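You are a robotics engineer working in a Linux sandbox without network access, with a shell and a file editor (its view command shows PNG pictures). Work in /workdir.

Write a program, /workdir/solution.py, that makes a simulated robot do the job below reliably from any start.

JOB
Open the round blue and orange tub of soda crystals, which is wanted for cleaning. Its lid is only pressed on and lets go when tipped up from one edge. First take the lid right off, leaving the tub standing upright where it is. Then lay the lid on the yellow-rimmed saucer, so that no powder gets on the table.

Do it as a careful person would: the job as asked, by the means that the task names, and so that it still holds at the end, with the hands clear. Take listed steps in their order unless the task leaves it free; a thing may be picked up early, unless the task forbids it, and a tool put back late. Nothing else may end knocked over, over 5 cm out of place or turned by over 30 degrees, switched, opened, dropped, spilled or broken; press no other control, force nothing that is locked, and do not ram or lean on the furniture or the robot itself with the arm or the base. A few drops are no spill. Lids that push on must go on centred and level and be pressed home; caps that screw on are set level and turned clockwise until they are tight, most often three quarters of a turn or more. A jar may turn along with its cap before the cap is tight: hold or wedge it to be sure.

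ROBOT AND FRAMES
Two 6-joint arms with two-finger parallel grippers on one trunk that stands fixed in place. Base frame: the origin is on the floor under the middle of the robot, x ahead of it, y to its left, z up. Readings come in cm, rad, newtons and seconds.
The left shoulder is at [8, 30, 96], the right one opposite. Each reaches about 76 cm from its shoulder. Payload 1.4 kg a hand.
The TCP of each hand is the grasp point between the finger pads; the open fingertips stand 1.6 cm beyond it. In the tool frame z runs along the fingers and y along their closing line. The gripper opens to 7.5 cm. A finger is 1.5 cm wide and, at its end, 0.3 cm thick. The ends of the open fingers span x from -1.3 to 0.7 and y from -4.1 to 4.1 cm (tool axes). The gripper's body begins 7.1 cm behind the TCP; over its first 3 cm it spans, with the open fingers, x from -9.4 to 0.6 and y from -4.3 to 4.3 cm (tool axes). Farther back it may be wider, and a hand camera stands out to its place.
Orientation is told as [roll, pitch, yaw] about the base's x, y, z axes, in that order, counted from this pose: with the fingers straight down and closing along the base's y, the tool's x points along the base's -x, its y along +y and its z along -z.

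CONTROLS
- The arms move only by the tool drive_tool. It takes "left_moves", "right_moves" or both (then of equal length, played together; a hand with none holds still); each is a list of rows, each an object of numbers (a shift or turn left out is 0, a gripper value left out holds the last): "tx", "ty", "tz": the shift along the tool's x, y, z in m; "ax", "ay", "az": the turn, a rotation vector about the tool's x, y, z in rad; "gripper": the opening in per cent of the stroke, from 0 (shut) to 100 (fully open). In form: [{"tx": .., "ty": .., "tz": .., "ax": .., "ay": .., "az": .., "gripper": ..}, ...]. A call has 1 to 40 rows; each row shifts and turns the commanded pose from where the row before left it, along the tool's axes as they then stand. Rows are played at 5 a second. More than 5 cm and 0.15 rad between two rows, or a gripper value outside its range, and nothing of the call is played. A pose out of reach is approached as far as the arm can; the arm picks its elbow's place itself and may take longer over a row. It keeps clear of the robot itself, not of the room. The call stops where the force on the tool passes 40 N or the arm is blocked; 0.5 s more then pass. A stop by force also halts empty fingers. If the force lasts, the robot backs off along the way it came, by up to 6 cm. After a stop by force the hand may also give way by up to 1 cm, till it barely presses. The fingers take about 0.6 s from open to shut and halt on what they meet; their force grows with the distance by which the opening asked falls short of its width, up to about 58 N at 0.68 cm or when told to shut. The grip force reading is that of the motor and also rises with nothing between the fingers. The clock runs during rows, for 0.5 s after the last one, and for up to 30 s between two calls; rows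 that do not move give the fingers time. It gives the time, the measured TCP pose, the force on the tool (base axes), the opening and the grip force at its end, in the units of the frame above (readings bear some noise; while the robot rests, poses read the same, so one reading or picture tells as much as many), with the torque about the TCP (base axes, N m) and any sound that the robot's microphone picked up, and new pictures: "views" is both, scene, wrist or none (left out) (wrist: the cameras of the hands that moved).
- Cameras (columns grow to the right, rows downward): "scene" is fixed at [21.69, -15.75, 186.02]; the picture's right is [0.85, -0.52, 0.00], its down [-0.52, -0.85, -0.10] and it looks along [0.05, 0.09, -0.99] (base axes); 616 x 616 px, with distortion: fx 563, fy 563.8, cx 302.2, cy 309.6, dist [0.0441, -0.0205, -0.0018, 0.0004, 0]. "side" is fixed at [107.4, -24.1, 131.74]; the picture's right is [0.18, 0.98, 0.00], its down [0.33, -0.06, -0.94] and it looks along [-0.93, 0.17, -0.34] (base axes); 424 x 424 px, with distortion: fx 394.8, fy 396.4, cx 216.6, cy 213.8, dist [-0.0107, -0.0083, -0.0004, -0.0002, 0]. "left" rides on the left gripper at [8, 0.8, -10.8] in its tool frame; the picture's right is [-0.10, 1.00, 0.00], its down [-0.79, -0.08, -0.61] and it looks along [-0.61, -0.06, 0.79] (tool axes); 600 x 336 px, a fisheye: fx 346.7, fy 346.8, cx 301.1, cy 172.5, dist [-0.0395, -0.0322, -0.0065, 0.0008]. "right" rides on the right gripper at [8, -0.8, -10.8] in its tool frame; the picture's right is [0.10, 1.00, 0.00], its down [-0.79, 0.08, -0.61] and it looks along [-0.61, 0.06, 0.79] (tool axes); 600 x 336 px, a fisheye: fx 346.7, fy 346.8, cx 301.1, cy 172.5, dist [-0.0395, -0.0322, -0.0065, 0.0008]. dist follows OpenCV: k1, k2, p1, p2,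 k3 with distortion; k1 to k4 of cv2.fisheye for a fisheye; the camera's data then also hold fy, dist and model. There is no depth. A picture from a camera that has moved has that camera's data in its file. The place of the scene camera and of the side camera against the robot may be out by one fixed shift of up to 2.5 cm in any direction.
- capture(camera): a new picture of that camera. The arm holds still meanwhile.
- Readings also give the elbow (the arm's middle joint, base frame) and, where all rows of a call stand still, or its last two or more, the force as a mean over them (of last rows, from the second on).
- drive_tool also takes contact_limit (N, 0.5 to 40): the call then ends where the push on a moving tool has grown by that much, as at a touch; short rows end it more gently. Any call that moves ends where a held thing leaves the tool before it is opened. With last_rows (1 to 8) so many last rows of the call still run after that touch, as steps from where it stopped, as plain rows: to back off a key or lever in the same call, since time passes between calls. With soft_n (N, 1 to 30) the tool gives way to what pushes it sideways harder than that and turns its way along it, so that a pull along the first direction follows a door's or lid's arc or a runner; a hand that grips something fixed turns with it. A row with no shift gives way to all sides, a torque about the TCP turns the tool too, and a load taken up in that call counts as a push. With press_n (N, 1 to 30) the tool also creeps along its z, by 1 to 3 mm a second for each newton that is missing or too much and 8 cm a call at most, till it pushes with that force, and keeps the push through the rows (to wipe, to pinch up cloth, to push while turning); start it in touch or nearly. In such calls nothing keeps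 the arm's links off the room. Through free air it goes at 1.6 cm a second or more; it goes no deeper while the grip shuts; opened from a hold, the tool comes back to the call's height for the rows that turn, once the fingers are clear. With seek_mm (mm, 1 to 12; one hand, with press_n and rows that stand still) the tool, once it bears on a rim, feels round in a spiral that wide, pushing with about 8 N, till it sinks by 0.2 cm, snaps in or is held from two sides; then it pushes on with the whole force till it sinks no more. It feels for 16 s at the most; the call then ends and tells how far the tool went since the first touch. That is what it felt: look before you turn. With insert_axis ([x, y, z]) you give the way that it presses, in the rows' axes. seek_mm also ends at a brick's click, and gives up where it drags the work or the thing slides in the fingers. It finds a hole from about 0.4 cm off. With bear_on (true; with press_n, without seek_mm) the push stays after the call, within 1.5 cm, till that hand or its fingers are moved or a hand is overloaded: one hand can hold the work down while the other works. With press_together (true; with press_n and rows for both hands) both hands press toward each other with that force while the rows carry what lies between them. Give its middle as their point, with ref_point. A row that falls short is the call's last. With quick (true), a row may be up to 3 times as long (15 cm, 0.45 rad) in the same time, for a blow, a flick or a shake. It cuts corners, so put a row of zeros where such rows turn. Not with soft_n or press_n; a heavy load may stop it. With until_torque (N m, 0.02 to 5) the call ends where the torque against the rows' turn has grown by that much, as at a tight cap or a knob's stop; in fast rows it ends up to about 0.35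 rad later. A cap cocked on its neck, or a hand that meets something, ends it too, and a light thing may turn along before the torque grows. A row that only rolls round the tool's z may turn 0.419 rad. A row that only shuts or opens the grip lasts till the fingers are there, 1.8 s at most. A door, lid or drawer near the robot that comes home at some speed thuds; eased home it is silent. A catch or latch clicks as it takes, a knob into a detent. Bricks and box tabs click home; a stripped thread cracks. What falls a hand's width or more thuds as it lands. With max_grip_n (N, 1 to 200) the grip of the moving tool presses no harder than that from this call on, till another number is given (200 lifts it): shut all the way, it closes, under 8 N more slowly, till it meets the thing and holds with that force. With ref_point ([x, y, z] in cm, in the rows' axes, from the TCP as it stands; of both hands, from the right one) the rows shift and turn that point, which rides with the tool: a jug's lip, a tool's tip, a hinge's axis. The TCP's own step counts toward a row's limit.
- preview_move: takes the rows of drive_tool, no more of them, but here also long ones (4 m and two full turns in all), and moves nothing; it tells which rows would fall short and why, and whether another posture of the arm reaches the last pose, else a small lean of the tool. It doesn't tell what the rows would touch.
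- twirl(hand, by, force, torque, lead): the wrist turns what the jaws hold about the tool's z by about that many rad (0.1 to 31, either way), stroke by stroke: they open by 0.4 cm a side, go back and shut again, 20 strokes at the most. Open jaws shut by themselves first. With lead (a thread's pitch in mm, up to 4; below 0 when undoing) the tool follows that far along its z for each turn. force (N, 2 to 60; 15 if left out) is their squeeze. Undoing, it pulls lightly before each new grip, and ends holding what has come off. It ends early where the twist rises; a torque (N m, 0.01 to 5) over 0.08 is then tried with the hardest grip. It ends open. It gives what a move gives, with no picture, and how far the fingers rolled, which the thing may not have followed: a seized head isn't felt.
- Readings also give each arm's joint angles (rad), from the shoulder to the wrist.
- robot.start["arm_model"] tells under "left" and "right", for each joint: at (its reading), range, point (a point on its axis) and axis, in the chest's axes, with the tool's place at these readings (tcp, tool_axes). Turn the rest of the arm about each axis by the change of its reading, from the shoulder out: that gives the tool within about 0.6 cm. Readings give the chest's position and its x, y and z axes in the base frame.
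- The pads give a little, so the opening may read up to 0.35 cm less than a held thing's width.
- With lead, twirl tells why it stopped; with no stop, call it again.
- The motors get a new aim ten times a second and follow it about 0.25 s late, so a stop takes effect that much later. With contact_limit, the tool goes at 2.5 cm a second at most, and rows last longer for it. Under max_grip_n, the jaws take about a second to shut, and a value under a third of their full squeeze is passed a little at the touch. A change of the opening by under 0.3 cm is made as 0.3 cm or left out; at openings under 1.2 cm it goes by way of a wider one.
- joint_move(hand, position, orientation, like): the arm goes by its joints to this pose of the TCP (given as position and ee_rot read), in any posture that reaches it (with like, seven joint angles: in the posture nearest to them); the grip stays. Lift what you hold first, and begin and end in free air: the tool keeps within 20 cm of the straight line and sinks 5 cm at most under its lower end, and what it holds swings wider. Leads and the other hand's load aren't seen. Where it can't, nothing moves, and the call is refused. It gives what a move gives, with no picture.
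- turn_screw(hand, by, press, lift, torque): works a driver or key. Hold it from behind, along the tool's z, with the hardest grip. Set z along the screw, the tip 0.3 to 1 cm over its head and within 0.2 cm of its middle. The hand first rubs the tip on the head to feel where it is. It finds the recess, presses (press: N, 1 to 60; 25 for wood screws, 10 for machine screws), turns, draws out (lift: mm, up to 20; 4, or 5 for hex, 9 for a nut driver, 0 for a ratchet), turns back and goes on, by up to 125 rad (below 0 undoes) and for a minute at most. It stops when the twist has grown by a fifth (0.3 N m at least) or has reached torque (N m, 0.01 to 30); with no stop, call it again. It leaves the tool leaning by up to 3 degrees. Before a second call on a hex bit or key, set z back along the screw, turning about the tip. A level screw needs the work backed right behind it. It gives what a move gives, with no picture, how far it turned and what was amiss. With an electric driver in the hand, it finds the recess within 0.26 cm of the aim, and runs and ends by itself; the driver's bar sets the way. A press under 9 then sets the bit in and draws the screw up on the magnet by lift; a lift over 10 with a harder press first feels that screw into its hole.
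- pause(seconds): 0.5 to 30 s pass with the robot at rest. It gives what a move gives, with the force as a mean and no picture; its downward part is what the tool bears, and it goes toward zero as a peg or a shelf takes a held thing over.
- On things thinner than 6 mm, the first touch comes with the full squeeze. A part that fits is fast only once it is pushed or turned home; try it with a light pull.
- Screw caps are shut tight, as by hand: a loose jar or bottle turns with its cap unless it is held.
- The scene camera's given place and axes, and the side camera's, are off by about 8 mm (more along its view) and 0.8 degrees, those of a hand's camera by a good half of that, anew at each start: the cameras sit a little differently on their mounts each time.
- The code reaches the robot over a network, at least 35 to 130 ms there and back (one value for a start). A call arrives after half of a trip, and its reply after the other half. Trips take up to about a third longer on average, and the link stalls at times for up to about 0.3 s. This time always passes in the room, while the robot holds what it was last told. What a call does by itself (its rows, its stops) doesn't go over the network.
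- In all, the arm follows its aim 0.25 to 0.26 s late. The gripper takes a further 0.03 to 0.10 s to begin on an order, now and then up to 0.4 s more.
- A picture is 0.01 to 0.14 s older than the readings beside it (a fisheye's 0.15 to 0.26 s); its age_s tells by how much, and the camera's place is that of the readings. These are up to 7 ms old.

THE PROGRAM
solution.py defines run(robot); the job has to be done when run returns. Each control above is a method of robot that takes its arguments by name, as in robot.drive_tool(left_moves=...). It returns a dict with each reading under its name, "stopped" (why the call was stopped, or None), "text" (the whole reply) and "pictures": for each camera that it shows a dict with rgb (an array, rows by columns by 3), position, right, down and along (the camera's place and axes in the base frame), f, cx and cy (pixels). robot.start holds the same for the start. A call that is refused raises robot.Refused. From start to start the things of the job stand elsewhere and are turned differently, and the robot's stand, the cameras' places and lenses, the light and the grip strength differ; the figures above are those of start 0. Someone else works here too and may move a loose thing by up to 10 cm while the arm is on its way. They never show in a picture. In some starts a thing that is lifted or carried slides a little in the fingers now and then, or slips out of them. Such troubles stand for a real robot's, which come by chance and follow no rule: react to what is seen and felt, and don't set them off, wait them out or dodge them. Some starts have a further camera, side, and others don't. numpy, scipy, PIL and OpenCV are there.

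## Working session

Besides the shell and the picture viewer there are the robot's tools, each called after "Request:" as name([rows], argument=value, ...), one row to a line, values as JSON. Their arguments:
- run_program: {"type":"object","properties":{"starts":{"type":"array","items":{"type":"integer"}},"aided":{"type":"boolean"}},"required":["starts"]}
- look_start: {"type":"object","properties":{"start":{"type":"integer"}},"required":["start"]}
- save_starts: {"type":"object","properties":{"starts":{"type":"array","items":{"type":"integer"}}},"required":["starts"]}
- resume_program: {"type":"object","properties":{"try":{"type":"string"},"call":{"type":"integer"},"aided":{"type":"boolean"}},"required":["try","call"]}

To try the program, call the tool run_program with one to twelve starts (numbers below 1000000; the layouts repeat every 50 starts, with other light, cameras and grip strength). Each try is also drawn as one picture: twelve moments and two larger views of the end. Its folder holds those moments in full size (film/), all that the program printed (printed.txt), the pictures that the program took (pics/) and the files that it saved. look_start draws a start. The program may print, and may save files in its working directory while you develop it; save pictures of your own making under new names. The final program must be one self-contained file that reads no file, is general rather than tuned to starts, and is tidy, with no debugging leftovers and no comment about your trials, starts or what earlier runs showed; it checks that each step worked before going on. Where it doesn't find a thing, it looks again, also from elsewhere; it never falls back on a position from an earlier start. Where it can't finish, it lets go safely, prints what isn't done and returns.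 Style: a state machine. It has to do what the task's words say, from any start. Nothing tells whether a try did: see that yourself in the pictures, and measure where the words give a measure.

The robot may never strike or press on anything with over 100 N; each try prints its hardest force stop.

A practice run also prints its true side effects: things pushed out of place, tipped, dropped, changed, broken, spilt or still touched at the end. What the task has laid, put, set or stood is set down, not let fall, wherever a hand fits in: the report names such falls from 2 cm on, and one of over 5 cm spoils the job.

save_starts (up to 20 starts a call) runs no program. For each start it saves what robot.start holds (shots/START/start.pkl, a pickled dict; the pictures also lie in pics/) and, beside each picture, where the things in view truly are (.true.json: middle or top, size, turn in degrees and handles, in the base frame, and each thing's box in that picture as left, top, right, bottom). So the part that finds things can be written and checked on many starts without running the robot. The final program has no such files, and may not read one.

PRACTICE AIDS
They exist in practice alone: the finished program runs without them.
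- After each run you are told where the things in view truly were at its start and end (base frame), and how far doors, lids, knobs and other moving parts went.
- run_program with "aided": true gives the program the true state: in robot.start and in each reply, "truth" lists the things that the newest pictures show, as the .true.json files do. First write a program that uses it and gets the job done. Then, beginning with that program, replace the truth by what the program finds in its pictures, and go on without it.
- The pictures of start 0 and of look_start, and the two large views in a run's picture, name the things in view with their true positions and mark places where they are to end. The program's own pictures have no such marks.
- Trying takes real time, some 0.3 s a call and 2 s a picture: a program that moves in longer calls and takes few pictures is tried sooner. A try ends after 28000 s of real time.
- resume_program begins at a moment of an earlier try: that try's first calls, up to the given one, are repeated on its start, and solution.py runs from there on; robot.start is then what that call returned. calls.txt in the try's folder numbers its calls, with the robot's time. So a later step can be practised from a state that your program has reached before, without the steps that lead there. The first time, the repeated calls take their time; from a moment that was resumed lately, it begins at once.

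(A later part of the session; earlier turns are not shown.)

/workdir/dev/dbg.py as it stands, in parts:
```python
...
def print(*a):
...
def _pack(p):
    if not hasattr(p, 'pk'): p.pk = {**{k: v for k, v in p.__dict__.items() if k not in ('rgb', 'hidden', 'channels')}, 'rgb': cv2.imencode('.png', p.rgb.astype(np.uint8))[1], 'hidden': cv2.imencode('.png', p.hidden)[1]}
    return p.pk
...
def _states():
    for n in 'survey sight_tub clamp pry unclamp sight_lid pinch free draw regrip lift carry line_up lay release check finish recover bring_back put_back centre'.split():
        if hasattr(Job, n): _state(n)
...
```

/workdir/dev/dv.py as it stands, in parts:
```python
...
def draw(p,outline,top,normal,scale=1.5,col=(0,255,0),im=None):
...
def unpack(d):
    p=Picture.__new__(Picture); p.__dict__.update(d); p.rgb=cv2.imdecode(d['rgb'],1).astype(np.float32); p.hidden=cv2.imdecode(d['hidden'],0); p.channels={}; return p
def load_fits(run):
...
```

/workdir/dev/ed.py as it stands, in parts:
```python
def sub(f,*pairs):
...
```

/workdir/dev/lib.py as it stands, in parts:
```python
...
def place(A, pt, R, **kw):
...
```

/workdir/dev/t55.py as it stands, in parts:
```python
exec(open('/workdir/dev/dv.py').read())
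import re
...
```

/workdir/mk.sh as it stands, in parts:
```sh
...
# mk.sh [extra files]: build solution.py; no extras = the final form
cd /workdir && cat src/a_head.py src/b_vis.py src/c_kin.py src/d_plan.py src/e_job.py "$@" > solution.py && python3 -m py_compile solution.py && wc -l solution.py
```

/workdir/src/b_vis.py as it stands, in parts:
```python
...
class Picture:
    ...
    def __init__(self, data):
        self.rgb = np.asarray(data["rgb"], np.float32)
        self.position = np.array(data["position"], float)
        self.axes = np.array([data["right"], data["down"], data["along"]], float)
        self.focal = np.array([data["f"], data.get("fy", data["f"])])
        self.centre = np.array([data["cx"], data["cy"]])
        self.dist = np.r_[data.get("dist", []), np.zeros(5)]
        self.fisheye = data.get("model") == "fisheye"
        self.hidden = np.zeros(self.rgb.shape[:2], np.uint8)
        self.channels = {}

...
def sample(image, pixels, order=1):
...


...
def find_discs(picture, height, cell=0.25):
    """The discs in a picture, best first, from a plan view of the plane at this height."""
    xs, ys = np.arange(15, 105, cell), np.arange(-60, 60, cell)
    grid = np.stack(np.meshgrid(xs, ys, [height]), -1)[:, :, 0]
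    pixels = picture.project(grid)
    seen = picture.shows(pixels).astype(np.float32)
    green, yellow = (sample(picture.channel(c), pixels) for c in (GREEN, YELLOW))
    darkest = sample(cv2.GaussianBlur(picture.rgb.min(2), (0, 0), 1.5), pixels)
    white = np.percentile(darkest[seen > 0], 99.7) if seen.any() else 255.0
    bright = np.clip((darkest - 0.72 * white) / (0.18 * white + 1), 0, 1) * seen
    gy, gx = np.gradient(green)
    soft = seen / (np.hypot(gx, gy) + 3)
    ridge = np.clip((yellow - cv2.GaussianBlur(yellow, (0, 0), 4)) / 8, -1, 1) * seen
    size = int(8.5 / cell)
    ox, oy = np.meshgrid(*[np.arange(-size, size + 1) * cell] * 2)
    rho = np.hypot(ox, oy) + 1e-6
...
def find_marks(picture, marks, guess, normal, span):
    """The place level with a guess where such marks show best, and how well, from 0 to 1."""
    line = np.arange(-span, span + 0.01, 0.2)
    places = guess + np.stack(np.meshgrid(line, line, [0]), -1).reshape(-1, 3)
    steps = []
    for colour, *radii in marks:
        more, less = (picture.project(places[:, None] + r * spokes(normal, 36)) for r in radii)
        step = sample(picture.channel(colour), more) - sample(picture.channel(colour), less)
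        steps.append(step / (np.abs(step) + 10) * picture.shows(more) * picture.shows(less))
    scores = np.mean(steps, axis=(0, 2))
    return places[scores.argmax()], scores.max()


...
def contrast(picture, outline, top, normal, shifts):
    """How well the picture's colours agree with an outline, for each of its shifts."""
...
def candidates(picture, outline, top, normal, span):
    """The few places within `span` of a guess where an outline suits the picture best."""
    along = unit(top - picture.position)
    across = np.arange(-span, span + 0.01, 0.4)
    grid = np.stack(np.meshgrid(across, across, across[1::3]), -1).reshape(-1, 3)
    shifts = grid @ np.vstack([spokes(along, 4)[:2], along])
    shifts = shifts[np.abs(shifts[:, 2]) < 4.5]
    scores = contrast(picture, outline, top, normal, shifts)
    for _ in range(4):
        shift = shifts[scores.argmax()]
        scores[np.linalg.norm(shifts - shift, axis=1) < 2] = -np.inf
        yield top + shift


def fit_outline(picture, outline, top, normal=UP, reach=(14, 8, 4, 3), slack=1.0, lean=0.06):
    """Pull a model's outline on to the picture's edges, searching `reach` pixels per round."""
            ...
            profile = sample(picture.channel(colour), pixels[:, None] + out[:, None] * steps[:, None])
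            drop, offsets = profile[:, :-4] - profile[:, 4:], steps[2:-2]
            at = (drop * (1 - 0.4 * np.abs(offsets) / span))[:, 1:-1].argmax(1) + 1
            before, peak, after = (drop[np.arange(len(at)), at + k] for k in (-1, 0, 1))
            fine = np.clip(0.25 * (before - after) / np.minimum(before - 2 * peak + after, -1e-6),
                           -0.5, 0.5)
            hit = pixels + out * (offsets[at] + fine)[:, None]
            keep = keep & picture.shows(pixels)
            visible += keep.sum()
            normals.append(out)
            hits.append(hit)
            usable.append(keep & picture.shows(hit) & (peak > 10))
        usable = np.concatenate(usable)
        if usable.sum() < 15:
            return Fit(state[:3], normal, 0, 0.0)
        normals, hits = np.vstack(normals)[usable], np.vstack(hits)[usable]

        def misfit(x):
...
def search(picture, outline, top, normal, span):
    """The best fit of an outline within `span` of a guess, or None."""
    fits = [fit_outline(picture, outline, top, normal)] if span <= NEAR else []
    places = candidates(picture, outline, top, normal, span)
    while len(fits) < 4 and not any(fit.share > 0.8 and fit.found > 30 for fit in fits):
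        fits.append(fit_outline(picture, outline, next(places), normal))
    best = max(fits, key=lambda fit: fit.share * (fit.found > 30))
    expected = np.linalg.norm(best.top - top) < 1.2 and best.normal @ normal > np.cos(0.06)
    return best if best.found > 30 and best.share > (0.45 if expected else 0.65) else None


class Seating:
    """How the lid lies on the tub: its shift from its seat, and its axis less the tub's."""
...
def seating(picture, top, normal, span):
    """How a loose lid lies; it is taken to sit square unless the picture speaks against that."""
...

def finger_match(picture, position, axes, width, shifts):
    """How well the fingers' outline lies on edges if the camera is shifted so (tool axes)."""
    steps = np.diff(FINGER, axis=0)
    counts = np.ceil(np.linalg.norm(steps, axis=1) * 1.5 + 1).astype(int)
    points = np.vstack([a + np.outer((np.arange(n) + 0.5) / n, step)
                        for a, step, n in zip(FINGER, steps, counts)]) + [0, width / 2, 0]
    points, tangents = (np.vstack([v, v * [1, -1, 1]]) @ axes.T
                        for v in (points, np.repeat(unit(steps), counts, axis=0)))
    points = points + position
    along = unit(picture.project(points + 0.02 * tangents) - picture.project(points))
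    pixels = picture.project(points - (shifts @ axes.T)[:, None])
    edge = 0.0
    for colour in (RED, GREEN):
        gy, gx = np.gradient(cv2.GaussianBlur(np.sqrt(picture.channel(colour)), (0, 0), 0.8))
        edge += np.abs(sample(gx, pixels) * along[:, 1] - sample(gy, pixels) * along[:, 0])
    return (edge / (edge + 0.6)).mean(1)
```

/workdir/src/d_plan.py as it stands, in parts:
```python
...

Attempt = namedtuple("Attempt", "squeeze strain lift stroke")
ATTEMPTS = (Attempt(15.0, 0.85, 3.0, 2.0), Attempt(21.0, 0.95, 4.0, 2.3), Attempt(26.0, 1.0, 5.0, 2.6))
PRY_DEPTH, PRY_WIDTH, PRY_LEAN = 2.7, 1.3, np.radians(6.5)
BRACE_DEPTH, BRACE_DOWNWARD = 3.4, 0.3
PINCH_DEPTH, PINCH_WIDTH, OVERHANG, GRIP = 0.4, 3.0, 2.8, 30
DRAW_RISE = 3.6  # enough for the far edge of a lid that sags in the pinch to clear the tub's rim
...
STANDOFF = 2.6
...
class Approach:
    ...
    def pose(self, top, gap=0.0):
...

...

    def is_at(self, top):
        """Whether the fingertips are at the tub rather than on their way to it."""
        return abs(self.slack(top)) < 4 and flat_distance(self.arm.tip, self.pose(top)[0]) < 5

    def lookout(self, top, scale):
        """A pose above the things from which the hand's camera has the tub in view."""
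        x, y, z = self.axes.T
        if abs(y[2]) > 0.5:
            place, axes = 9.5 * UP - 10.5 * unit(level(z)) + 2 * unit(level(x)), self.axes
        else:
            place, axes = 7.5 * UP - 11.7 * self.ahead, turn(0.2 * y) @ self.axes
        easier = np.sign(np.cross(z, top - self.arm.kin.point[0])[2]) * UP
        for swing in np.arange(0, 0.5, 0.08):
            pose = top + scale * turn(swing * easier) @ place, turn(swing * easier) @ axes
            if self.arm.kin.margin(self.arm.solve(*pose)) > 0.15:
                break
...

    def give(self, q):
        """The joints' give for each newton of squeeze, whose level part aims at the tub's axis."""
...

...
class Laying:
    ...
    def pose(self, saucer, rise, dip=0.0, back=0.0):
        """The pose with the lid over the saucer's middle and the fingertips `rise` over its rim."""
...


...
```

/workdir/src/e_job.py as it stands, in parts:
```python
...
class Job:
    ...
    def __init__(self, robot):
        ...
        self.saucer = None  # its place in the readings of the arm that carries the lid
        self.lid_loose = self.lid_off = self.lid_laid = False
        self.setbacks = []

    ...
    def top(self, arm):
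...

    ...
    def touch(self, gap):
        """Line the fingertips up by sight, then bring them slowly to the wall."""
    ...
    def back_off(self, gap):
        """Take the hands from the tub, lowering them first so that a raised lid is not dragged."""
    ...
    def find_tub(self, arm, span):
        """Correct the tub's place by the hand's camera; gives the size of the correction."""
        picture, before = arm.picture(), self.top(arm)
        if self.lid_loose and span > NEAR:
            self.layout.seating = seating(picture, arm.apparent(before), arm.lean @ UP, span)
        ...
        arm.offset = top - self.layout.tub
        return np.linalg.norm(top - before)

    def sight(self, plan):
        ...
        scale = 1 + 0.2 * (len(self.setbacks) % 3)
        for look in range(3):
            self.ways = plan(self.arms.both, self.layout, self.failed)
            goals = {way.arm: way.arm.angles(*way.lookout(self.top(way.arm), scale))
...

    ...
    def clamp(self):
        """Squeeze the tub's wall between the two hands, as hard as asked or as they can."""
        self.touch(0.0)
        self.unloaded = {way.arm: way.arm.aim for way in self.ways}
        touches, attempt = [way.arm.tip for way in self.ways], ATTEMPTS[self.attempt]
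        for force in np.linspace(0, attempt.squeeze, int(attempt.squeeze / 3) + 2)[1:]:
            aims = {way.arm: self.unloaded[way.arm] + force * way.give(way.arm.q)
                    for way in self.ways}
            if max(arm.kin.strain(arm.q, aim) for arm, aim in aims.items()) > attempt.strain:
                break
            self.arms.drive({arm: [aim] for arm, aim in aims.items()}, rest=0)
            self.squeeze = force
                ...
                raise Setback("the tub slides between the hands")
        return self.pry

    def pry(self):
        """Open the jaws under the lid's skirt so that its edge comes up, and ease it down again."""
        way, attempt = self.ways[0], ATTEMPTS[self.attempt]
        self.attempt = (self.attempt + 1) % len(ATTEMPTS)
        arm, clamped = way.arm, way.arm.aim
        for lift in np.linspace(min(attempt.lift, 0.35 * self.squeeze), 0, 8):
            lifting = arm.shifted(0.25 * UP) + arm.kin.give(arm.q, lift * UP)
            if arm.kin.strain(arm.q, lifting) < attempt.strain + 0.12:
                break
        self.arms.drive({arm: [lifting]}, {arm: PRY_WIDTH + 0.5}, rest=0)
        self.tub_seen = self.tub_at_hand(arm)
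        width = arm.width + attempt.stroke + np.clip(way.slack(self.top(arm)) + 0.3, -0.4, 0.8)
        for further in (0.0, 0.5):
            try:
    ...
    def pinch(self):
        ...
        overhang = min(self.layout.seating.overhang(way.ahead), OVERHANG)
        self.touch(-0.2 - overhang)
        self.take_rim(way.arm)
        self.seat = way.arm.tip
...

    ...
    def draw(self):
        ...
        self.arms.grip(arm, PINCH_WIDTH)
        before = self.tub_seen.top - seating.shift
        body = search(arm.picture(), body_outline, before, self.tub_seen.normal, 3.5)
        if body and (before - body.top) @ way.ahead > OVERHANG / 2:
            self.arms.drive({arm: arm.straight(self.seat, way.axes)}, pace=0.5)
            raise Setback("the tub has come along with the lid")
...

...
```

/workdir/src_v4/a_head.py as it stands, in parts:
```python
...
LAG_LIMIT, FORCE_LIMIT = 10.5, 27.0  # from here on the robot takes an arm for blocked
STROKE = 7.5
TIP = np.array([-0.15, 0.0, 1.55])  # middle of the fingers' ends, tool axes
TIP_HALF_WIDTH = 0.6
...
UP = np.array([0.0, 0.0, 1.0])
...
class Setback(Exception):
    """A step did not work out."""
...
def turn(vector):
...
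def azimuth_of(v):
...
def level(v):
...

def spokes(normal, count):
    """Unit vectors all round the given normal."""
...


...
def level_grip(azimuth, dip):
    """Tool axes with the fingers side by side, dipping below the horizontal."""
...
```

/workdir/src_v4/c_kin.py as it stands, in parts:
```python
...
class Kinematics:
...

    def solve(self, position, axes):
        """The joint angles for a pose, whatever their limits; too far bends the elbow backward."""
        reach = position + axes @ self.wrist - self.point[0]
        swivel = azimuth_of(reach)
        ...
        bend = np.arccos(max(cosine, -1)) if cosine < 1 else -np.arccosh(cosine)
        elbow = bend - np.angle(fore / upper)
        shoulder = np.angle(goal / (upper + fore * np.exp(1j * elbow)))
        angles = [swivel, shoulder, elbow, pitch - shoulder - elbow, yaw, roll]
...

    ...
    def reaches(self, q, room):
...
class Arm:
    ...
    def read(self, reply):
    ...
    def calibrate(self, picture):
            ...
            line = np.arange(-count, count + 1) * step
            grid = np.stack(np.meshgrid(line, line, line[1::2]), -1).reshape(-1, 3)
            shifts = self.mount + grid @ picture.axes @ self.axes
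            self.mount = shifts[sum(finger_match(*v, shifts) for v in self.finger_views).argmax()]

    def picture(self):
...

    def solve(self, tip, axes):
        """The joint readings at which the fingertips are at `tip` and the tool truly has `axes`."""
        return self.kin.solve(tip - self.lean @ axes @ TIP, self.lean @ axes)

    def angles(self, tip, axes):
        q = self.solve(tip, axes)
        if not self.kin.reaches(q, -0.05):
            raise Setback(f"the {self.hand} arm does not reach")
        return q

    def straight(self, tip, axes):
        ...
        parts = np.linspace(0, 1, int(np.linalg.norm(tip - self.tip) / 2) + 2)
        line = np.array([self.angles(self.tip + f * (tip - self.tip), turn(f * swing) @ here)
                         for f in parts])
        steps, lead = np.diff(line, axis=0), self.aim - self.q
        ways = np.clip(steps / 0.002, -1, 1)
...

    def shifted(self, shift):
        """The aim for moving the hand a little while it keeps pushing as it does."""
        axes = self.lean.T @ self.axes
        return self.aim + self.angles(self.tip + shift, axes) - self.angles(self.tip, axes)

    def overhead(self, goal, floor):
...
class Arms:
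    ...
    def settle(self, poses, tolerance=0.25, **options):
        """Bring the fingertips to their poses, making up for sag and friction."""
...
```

```bash
cd /workdir && rm -rf src_v5 && cp -r src src_v5 && python3 - <<'EOF'
exec(open('/workdir/dev/ed.py').read())
sub('src/b_vis.py',
('''        self.hidden = np.zeros(self.rgb.shape[:2], np.uint8)
''','''        self.darkest = self.rgb.min(2)
        self.hidden = np.zeros(self.darkest.shape, np.uint8)
'''),
('cv2.GaussianBlur(picture.rgb.min(2), (0, 0), 1.5)','cv2.GaussianBlur(picture.darkest, (0, 0), 1.5)'),
('''            visible += keep.sum()
''','''            glare = (peak <= 10) & (sample(picture.darkest, pixels) > 230)
            visible += keep @ np.where(glare, 0.3, 1.0)
'''),
('''def finger_match(''','''def body_shift(picture, top, normal, way):
    """How far the tub's body has moved along this way from its given place."""
    grid = lattice(np.arange(-1.0, 4.0, 0.3), [-0.4, 0, 0.4], np.linspace(-0.5, 0.5, 5))
    shifts = grid @ [way, np.cross(UP, way), UP]
    return grid[contrast(picture, body_outline, top, normal, shifts).argmax(), 0]


def finger_match('''),
('places = guess + np.stack(np.meshgrid(line, line, [0]), -1).reshape(-1, 3)','places = guess + lattice(line, line, [0])'),
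('''    grid = np.stack(np.meshgrid(across, across, across[1::3]), -1).reshape(-1, 3)
    shifts = grid @ np.vstack''','''    shifts = lattice(across, across, across[1::3]) @ np.vstack'''),
)
sub('src/a_head.py',
('''def spokes(''','''def lattice(xs, ys, zs):
    return np.stack(np.meshgrid(xs, ys, zs), -1).reshape(-1, 3)


def spokes('''),
('''STROKE = 7.5
''','''LEAST_BEND = 0.15  # an elbow that is straighter than this does not follow its aim
STROKE = 7.5
'''))
sub('src/c_kin.py',
('''    def solve(self, position, axes):
        """The joint angles for a pose, whatever their limits; too far bends the elbow backward."""
''','''    def solve(self, position, axes, least_bend=-np.inf):
        """The joint angles for a pose, whatever their limits; too far bends the elbow backward."""
'''),
('''        elbow = bend - np.angle(fore / upper)
''','''        elbow = max(bend, least_bend) - np.angle(fore / upper)
'''),
('''            grid = np.stack(np.meshgrid(line, line, line[1::2]), -1).reshape(-1, 3)
            shifts = self.mount + grid @ picture.axes @ self.axes
''','''            shifts = self.mount + lattice(line, line, line[1::2]) @ picture.axes @ self.axes
'''),
('''    def solve(self, tip, axes):
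        """The joint readings at which the fingertips are at `tip` and the tool truly has `axes`."""
        return self.kin.solve(tip - self.lean @ axes @ TIP, self.lean @ axes)

    def angles(self, tip, axes):
        q = self.solve(tip, axes)
        if not self.kin.reaches(q, -0.05):
            raise Setback(f"the {self.hand} arm does not reach")
        return q
''','''    def solve(self, tip, axes, least_bend=-np.inf):
        """The joint readings at which the fingertips are at `tip` and the tool truly has `axes`."""
        return self.kin.solve(tip - self.lean @ axes @ TIP, self.lean @ axes, least_bend)

    def angles(self, tip, axes):
        """The same for a pose that has to be in reach."""
        q = self.solve(tip, axes)
        if not self.kin.reaches(q, -0.05):
            raise Setback(f"the {self.hand} arm does not reach")
        return q
'''),
('''        line = np.array([self.angles(self.tip + f * (tip - self.tip), turn(f * swing) @ here)
                         for f in parts])
''','''        poses = [(self.tip + f * (tip - self.tip), turn(f * swing) @ here) for f in parts]
        line = np.array([self.solve(*pose, LEAST_BEND) for pose in poses])
'''),
('''        axes = self.lean.T @ self.axes
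        return self.aim + self.angles(self.tip + shift, axes) - self.angles(self.tip, axes)
''','''        here, there = (self.kin.solve(self.position + s, self.axes, LEAST_BEND) for s in (0, shift))
        return self.aim + there - here
'''))
sub('src/d_plan.py',
('''Attempt = namedtuple("Attempt", "squeeze strain lift stroke")
ATTEMPTS = (Attempt(15.0, 0.85, 3.0, 2.0), Attempt(21.0, 0.95, 4.0, 2.3), Attempt(26.0, 1.0, 5.0, 2.6))
''','''# The squeeze asked for, the strain allowed, the prying arm's upward push, its jaws' stroke,
# and the bend that its elbow should have.
Attempt = namedtuple("Attempt", "squeeze strain lift stroke bend")
ATTEMPTS = (Attempt(15.0, 0.85, 3.0, 2.0, 0.2),
            Attempt(21.0, 0.95, 4.0, 2.3, 0.45),
            Attempt(27.0, 1.05, 5.0, 2.6, 0.45))
EASE = 3.0  # how far a tub may be slid, once, toward an arm that is too stretched to pry
'''),
('''    def is_at(self, top):''','''    def bend(self, top):
        """How far the elbow is from stretched when the fingertips touch."""
        return self.arm.solve(*self.pose(top))[2] - self.arm.kin.stretched

    def is_at(self, top):'''))
sub('src/e_job.py',
('''        self.lid_loose = self.lid_off = self.lid_laid = False
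''','''        self.eased = self.lid_loose = self.lid_off = self.lid_laid = False
'''),
('''        picture, before = arm.picture(), self.top(arm)
''','''        picture, before, shift = arm.picture(), self.top(arm), self.layout.seating.shift
'''),
('''        return np.linalg.norm(top - before)
''','''        return np.linalg.norm(top - before) + 2 * np.linalg.norm(self.layout.seating.shift - shift)
'''),
('''        for look in range(3):
            self.ways = plan''','''        for look in range(4):
            self.ways = plan'''),
('''        self.touch(0.0)
        self.unloaded = {way.arm: way.arm.aim for way in self.ways}
        touches, attempt = [way.arm.tip for way in self.ways], ATTEMPTS[self.attempt]
        for force in np.linspace(0, attempt.squeeze, int(attempt.squeeze / 3) + 2)[1:]:
            aims = {way.arm: self.unloaded[way.arm] + force * way.give(way.arm.q)
                    for way in self.ways}
            if max(arm.kin.strain(arm.q, aim) for arm, aim in aims.items()) > attempt.strain:
                break
''','''        pry, attempt = self.ways[0], ATTEMPTS[self.attempt]
        if pry.bend(self.top(pry.arm)) < attempt.bend and not self.eased:
            return self.ease
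        self.touch(0.0)
        self.unloaded = {way.arm: way.arm.aim for way in self.ways}
        touches, self.squeeze = [way.arm.tip for way in self.ways], 0.0
        for step in [3.0] * 9 + [1.5, 0.75]:
            force = self.squeeze + step
            aims = {way.arm: self.unloaded[way.arm] + force * way.give(way.arm.q)
                    for way in self.ways}
            strain = max(arm.kin.strain(arm.q, aim) for arm, aim in aims.items())
            if force > attempt.squeeze or strain > attempt.strain:
                continue
'''),
('''        return self.pry

''','''        return self.pry

    def ease(self):
        """Let the bracing hand slide the tub a little toward the arm that barely reaches it."""
        pry, brace = self.ways
        self.arms.settle({pry.arm: pry.pose(self.top(pry.arm), STANDOFF + EASE)}, 1.0)
        self.ways, self.eased = (brace,), True
        self.touch(0.0)
        self.layout.tub = self.layout.tub + EASE * level(brace.push)
        self.arms.settle({brace.arm: brace.pose(self.top(brace.arm))}, 0.4, pace=0.4)
        self.back_off(STANDOFF)
        self.ways = ()
        return self.survey

'''),
('''        before = self.tub_seen.top - seating.shift
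        body = search(arm.picture(), body_outline, before, self.tub_seen.normal, 3.5)
        if body and (before - body.top) @ way.ahead > OVERHANG / 2:
''','''        before = self.tub_seen.top - seating.shift
        if body_shift(arm.picture(), before, self.tub_seen.normal, -way.ahead) > OVERHANG / 2:
'''),
('''        self.touch(-0.2 - overhang)
''','''        if overhang < -0.3:
            raise Setback("the lid's rim does not stand out toward the hand")
        self.touch(-0.2 - overhang)
'''))
s=open('dev/dbg.py').read()
s=s.replace("not in ('rgb', 'hidden', 'channels')","not in ('rgb', 'hidden', 'channels', 'darkest')").replace("put_back centre'","put_back ease'")
s+='''
_bs = body_shift
def body_shift(*a):
    v = _bs(*a); print('     body_shift', round(float(v), 2)); return v
'''
open('dev/dbg.py','w').write(s)
sub('dev/dv.py',("p.channels={}; return p","p.channels={}; p.darkest=p.rgb.min(2); return p"))
EOF
./mk.sh dev/dbg.py
cat > dev/t56.py <<'EOF'
exec(open('/workdir/dev/dv.py').read())
from multiprocessing import Pool
import collections
# refit the stored search fits: old and new shares of right and wrong fits
def one(d):
    F=[f for f in pickle.load(open(d+'/fits.pkl','rb')) if f['outline'] in('outline','saucer_outline') and not f['kw']]
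    G=collections.defaultdict(list); out=[]
    for f in F: G[f['n']].append(f)
    for n,fs in G.items():
        p=unpack(fs[0]['pic']); b=max(fs,key=lambda f:f['fit'][2]*f['fit'][3])
        for f in fs:
            o=Seating(*f['seat']).outline if f['seat'] else saucer_outline
            x=fit_outline(p,o,f['top'],f['normal']); out.append((d[5:],n,f['outline'][:3],np.linalg.norm(x.top-b['fit'][0]),x.found,f['fit'][3],x.share))
    return out
if __name__=='__main__':
    R=sum(Pool(4).map(one,sorted(glob.glob('runs/04[01]*'))),[])
    for k in ('out','sau'):
        A=np.array([r[3:] for r in R if r[2]==k]); ok=A[:,0]<0.8; bad=(A[:,0]>1.5)&(A[:,1]>30)
        for c in (2,3): print(k,'right',ok.sum(),np.percentile(A[ok,c],[0,2,5,10,50]),'wrong',bad.sum(),np.sort(A[bad,c])[-6:])
    print([(r[0],r[1],r[4],round(r[6],2)) for r in R if r[3]<0.8 and r[6]<0.65][:40])
EOF
time python3 dev/t56.py
```

```text
1474 solution.py
out right 617 [0.26 0.54 0.59 0.63 0.85] wrong 63 [0.73 0.73 0.76 0.77 0.79 0.8 ]
out right 617 [0.26 0.56 0.69 0.72 0.88] wrong 63 [0.69 0.69 0.7  0.71 0.75 0.92]
sau right 44 [0.81 0.81 0.84 0.88 1.  ] wrong 0 []
sau right 44 [0.81 0.81 0.84 0.88 1.  ] wrong 0 []
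[('040_start11', 61, 79, np.float64(0.59)), ('040_start11', 79, 76, np.float64(0.61)), ('040_start11', 79, 76, np.float64(0.61)), ('040_start11', 84, 59, np.float64(0.61)), ('040_start3', 16, 78, np.float64(0.5)), ('040_start3', 25, 81, np.float64(0.5)), ('040_start3', 25, 81, np.float64(0.5)), ('040_start3', 61, 82, np.float64(0.5)), ('040_start85', 47, 70, np.float64(0.64)), ('041_start11', 46, 61, np.float64(0.58)), ('041_start16', 119, 118, np.float64(0.64)), ('041_start16', 119, 117, np.float64(0.64)), ('041_start16', 124, 80, np.float64(0.52)), ('041_start3', 62, 51, np.float64(0.3)), ('041_start3', 84, 40, np.float64(0.29)), ('041_start3', 84, 37, np.float64(0.26)), ('041_start3', 121, 140, np.float64(0.63)), ('041_start3', 121, 140, np.float64(0.63)), ('041_start3', 121, 141, np.float64(0.63)), ('041_start53', 35, 77, np.float64(0.53)), ('041_start53', 212, 58, np.float64(0.5)), ('041_start53', 236, 74, np.float64(0.55)), ('041_start53', 238, 82, np.float64(0.57)), ('041_start53', 238, 81, np.float64(0.57)), ('041_start53', 238, 77, np.float64(0.54)), ('041_start53', 238, 76, np.float64(0.54)), ('041_start53', 249, 86, np.float64(0.63))]
real	1m48.697s
user	3m23.196s
sys	0m0.506s
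```

```bash
cd /workdir && cat >> dev/t56.py <<'EOF'
    print('WRONG',[(r[0],r[1],round(r[3],1),r[4],round(float(r[6]),2)) for r in R if r[3]>1.5 and r[4]>30 and r[6]>0.6])
EOF
python3 dev/t56.py | tail -1 | sed 's/np.float64//g'; cat > dev/show2.py <<'EOF'
exec(open('/workdir/dev/dv.py').read())
# show2.py RUN:call ... : best stored fit of each, refitted with the present code
ims=[]
for a in sys.argv[1:]:
    r,n=a.split(':'); fs=[f for f in load_fits(r) if f['n']==int(n)]; f=max(fs,key=lambda f:f['fit'][2]*f['fit'][3]); p=unpack(f['pic'])
    o=Seating(*f['seat']).outline if f.get('seat') else globals()[f['outline']]; x=fit_outline(p,o,*f['fit'][:2])
    im=draw(p,o,x.top,x.normal,scale=1.0); cv2.putText(im,f"{a} {x.found} {x.share:.2f}",(5,15),0,0.5,(0,255,255),1); ims.append(im)
grid(ims,3)
EOF
python3 dev/show2.py 40_11:79 40_3:25 41_3:84 41_3:121 41_53:35 41_53:238
```

```text
WRONG [('040_start11', 7, (8.6), 106, 0.6), ('040_start11', 16, (7.1), 107, 0.69), ('040_start2', 37, (8.6), 90, 0.6), ('040_start2', 64, (4.7), 86, 0.7), ('040_start2', 67, (4.4), 88, 0.68), ('040_start2', 96, (4.6), 87, 0.71), ('040_start2', 99, (8.0), 92, 0.61), ('040_start2', 131, (4.6), 85, 0.69), ('040_start2', 134, (4.7), 88, 0.92), ('040_start21', 10, (3.5), 83, 0.64), ('040_start21', 10, (6.0), 95, 0.65), ('040_start3', 70, (4.6), 90, 0.61), ('040_start66', 7, (2.8), 122, 0.67), ('040_start8', 7, (3.4), 135, 0.75), ('040_start8', 7, (4.9), 123, 0.68), ('041_start3', 25, (2.5), 174, 0.6)]
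```

View /workdir/v/a.png

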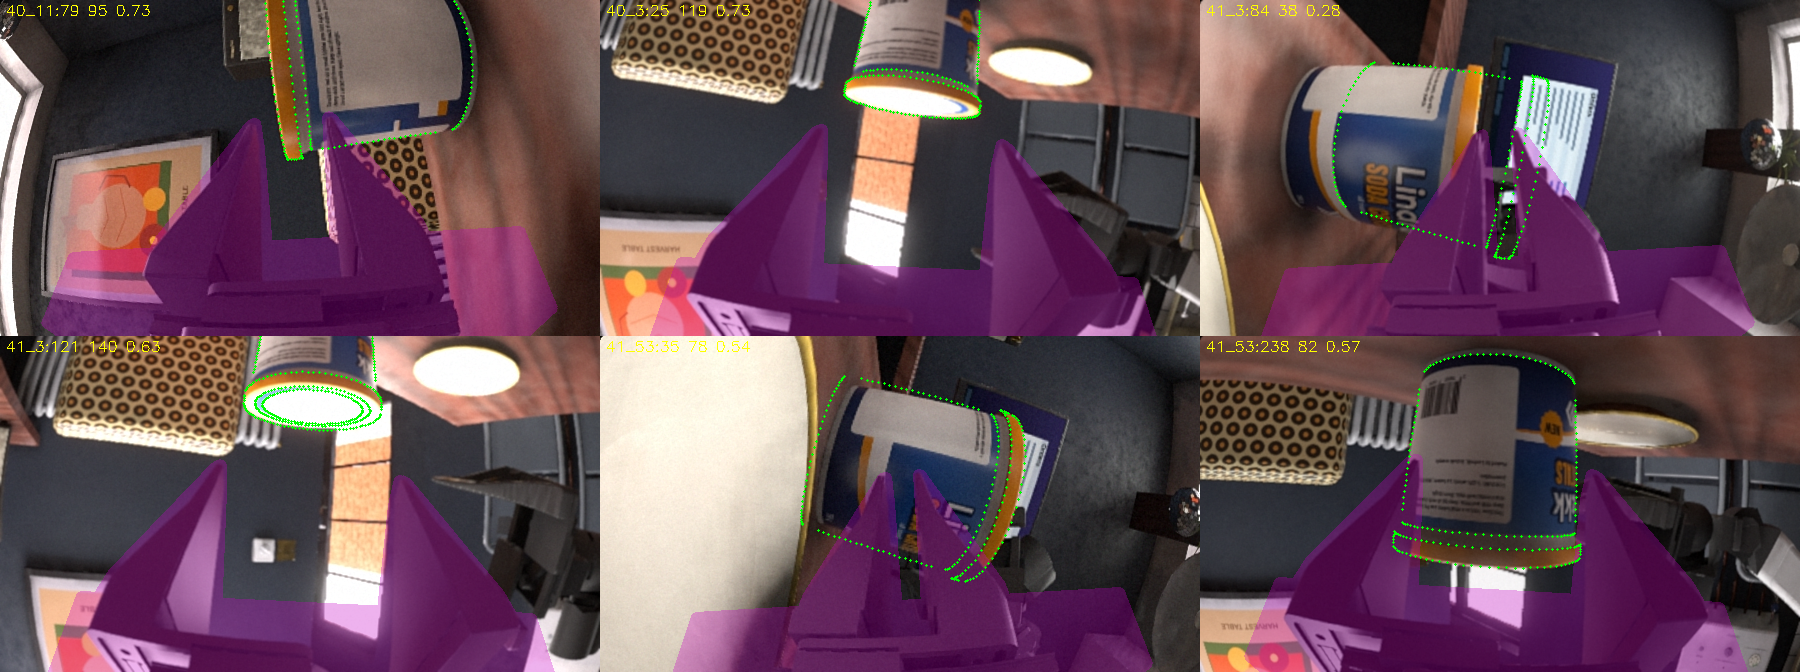

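```bash
cd /workdir && cat > dev/show3.py <<'EOF'
exec(open('/workdir/dev/dv.py').read())
# show3.py RUN:call ... : all stored starts of each, refitted with the present code
ims=[]
for a in sys.argv[1:]:
    r,n=a.split(':'); fs=[f for f in load_fits(r) if f['n']==int(n)]; p=unpack(fs[0]['pic']); im=None; seen=[]
    for k,f in enumerate(fs):
        o=Seating(*f['seat']).outline if f.get('seat') else globals()[f['outline']]; x=fit_outline(p,o,f['top'],f['normal'])
        print(a,x.top,np.degrees(x.normal[:2]),x.found,round(x.share,2))
        if x.share<0.6 or any(np.linalg.norm(x.top-s)<1 for s in seen): continue
        col=[(0,255,0),(255,0,255),(0,0,255),(255,255,0)][len(seen)]; seen.append(x.top)
        im=draw(p,o,x.top,x.normal,scale=1.5,col=col,im=im); cv2.putText(im,f"{a} {x.found} {x.share:.2f}",(5,15*len(seen)),0,0.5,col,1)
    ims.append(im)
grid(ims,2)
EOF
python3 dev/show3.py 40_2:134 40_8:7 40_11:16 40_66:7
```

```text
40_2:134 [ 69.19 -22.76  99.57] [-0.82  0.87] 127 0.94
40_2:134 [ 69.19 -22.77  99.57] [-0.82  0.88] 127 0.94
40_2:134 [ 69.19 -22.77  99.57] [-0.81  0.88] 127 0.94
40_2:134 [ 71.25 -18.84  97.9 ] [3.98 3.72] 88 0.92
40_8:7 [ 52.76 -17.16  99.15] [-0.07  0.53] 160 0.94
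40_8:7 [ 53.46 -13.83  98.56] [-0.73 -1.52] 135 0.75
40_8:7 [ 52.76 -17.16  99.15] [-0.06  0.53] 160 0.94
40_8:7 [ 53.94 -12.7   97.39] [3.7  7.58] 123 0.68
40_11:16 [65.01 -3.58 98.16] [ 2.9  -0.36] 121 0.83
40_11:16 [65.   -3.58 98.17] [ 2.9  -0.37] 121 0.83
40_11:16 [67.22 -9.95 95.81] [ 8.24 -6.3 ] 107 0.69
40_11:16 [64.02  0.02 98.94] [ 2.61 -2.69] 81 0.56
40_66:7 [ 51.7  -13.41 100.86] [-3.45 -1.69] 155 0.9
40_66:7 [ 51.7  -13.41 100.85] [-3.44 -1.69] 155 0.9
40_66:7 [53.56  0.78 97.52] [1.61 4.14] 93 0.43
40_66:7 [ 53.02 -10.84 100.48] [-4.77 -3.35] 122 0.67
```

View /workdir/v/a.png

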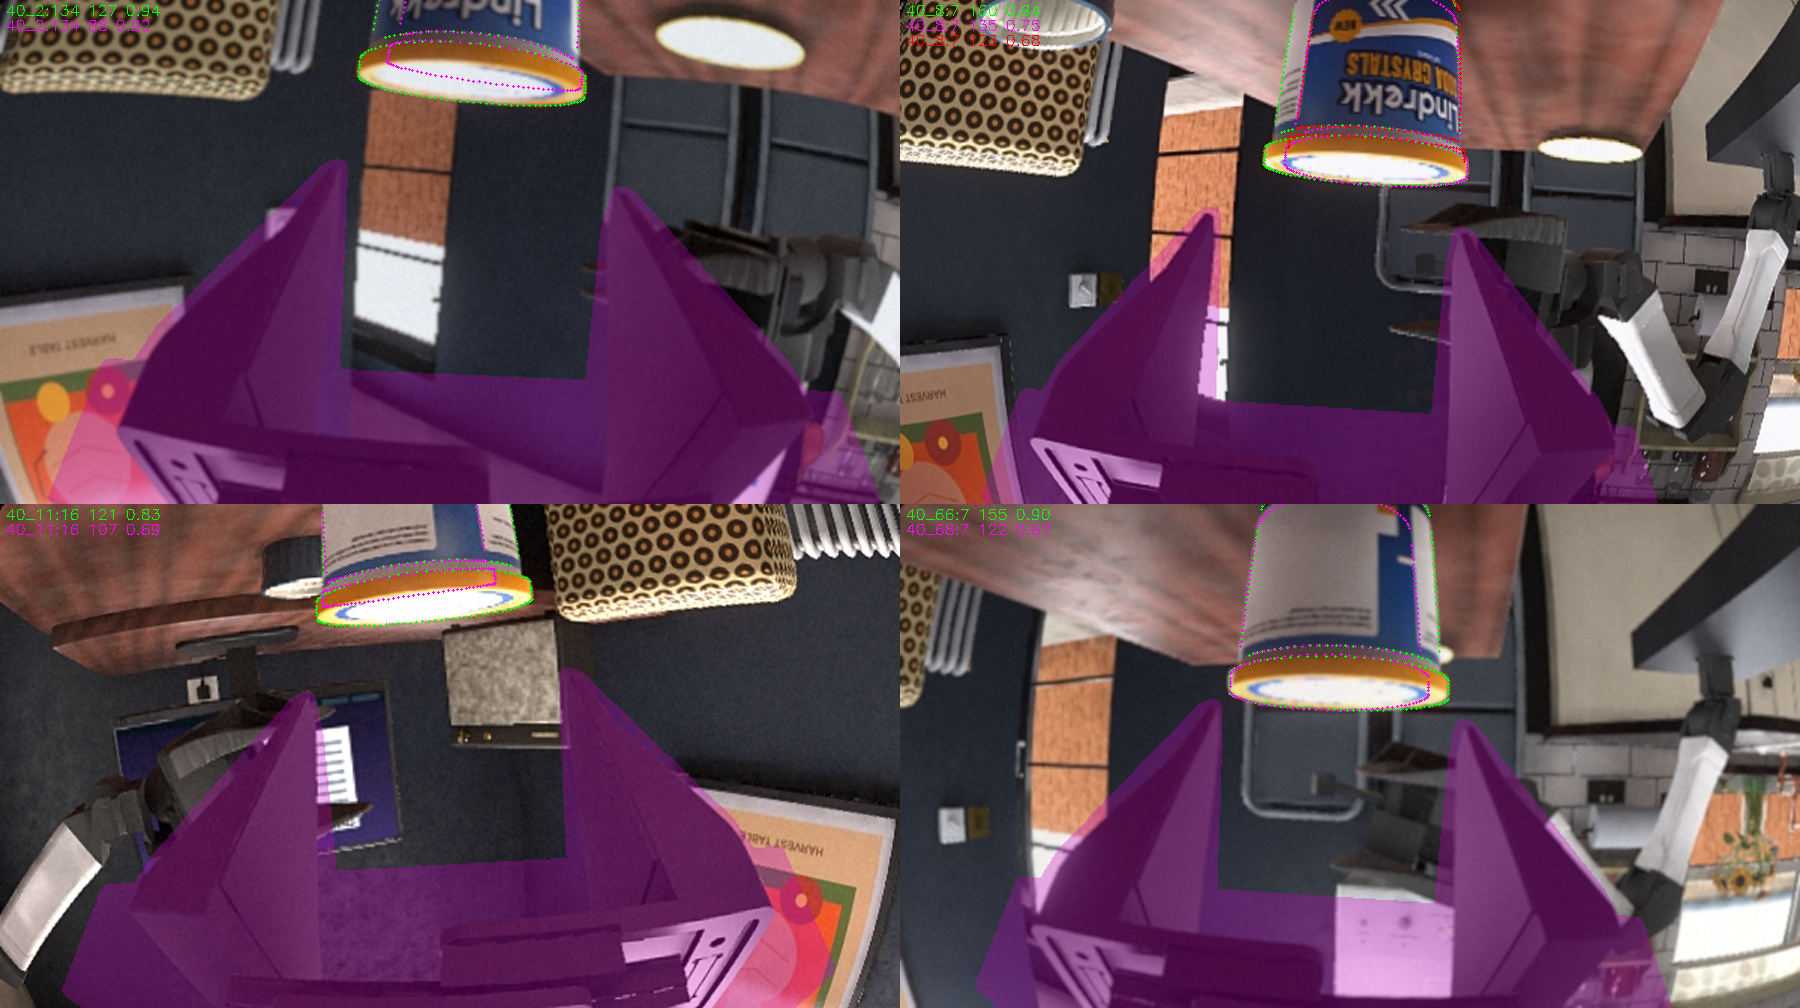

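```bash
cd /workdir && python3 - <<'EOF'
exec(open('/workdir/dev/ed.py').read())
sub('src/b_vis.py',("key=lambda fit: fit.share * (fit.found > 30))","key=lambda fit: fit.share * fit.found)"))
sub('src/d_plan.py',("""            place, axes = 7.5 * UP - 11.7 * self.ahead, turn(0.2 * y) @ self.axes
""","""            place, axes = 7.5 * UP - 11.7 * self.ahead, level_grip(azimuth_of(z), LOOK_DIP)
"""),
("""BRACE_DEPTH, BRACE_DOWNWARD = 3.4, 0.3
""","""BRACE_DEPTH, BRACE_DOWNWARD, LOOK_DIP = 3.4, 0.3, np.radians(48)
"""))
EOF
./mk.sh dev/dbg.py; cat dev/t50.py | head -20; timeout 500 python3 dev/t50.py 2>&1 | tail -14 | cut -c1-150
```

```text
1474 solution.py
exec(open('dev/dv.py').read()); exec(open('src/d_plan.py').read())
from multiprocessing import Pool
class A: solve=Arm.solve
def one(i):
    s=pickle.load(open(f'shots/{i}/start.pkl','rb')); t={}
    for f in glob.glob(f'shots/{i}/pics/*.true.json'): t.update({x['name']:np.array(x['centre']) for x in json.load(open(f))['things']})
    arms=[]
    for h in HANDS:
        a=A(); a.hand=h; a.kin=Kinematics(s,h); a.offset=np.zeros(3); a.lean=turn([0,-float(os.environ.get('LEAN',0.03)),0]); arms.append(a)
    tub,sau=t['lid']+.5*UP,t['saucer']+UP; lay=Layout(tub,sau,Seating()); o=f'{i:2d} {tub[:2].round()}'
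    for w in (*plan_clamp(arms,lay,[]),*plan_pinch(arms,lay,[])):
        o+=f" | {w.arm.hand[0]}{np.degrees(azimuth_of(w.ahead)):4.0f} h{np.degrees(azimuth_of(w.axes[:,2])):4.0f} m"+' '.join(f'{w.arm.kin.margin(w.arm.solve(*w.lookout(tub,k))):5.2f}' for k in (1,1.2,1.4))
    return o
if __name__=='__main__': print('\n'.join(Pool(2).map(one,range(36))))
22 [ 46. -11.] | l-110 h -80 m 0.33  0.28  0.22 | r  70 h  70 m 0.19  0.16  0.21 | l -75 h -75 m 0.38  0.34  0.30
23 [56. -9.] | l -88 h -68 m 0.48  0.45  0.41 | r  82 h  82 m 0.20  0.23  0.25 | r  38 h  38 m 0.52  0.52  0.52
24 [ 38. -17.] | l-118 h -88 m 0.38  0.33  0.28 | r  63 h  63 m 0.17  0.21  0.18 | l -82 h -82 m 0.42  0.39  0.35
25 [60. -7.] | l -80 h -50 m 0.54  0.58  0.58 | r  70 h  70 m 0.30  0.25  0.16 | l -68 h -68 m 0.37  0.34  0.31
26 [ 63. -20.] | l -88 h -78 m 0.41  0.38  0.35 | r  63 h  63 m 0.32  0.24  0.15 | r -23 h -23 m 0.32  0.28  0.24
27 [ 54. -11.] | l -88 h -58 m 0.66  0.67  0.65 | r  82 h  82 m 0.20  0.22  0.22 | l -75 h -75 m 0.33  0.30  0.26
28 [ 44. -16.] | l-118 h -88 m 0.28  0.23  0.18 | r  63 h  63 m 0.21  0.16  0.17 | l -82 h -82 m 0.34  0.30  0.26
29 [ 58. -20.] | l -88 h -78 m 0.45  0.42  0.39 | r  72 h  72 m 0.16  0.19  0.20 | l -82 h -82 m 0.35  0.32  0.29
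30 [ 38. -20.] | l-110 h -80 m 0.58  0.54  0.51 | r  70 h  70 m 0.17  0.14 -0.03 | l -90 h -90 m 0.32  0.29  0.25
31 [ 66. -12.] | l -88 h -78 m 0.28  0.24  0.21 | r  63 h  63 m 0.23  0.28  0.31 | r -15 h -15 m 0.38  0.35  0.32
32 [ 54. -13.] | l -88 h -58 m 0.39  0.39  0.38 | r  82 h  82 m 0.17  0.18  0.18 | l -75 h -75 m 0.36  0.33  0.30
33 [ 40. -12.] | l-110 h -80 m 0.40  0.35  0.29 | r  70 h  70 m 0.17  0.19  0.19 | l -82 h -82 m 0.29  0.25  0.20
34 [50.  5.] | l -88 h -58 m 0.39  0.32  0.26 | r  92 h  92 m 0.18  0.23  0.26 | l -53 h -52 m 0.42  0.38  0.33
35 [ 39. -16.] | l-118 h -88 m 0.35  0.30  0.25 | r  63 h  63 m 0.21  0.20  0.17 | l -82 h -82 m 0.40  0.36  0.33
```

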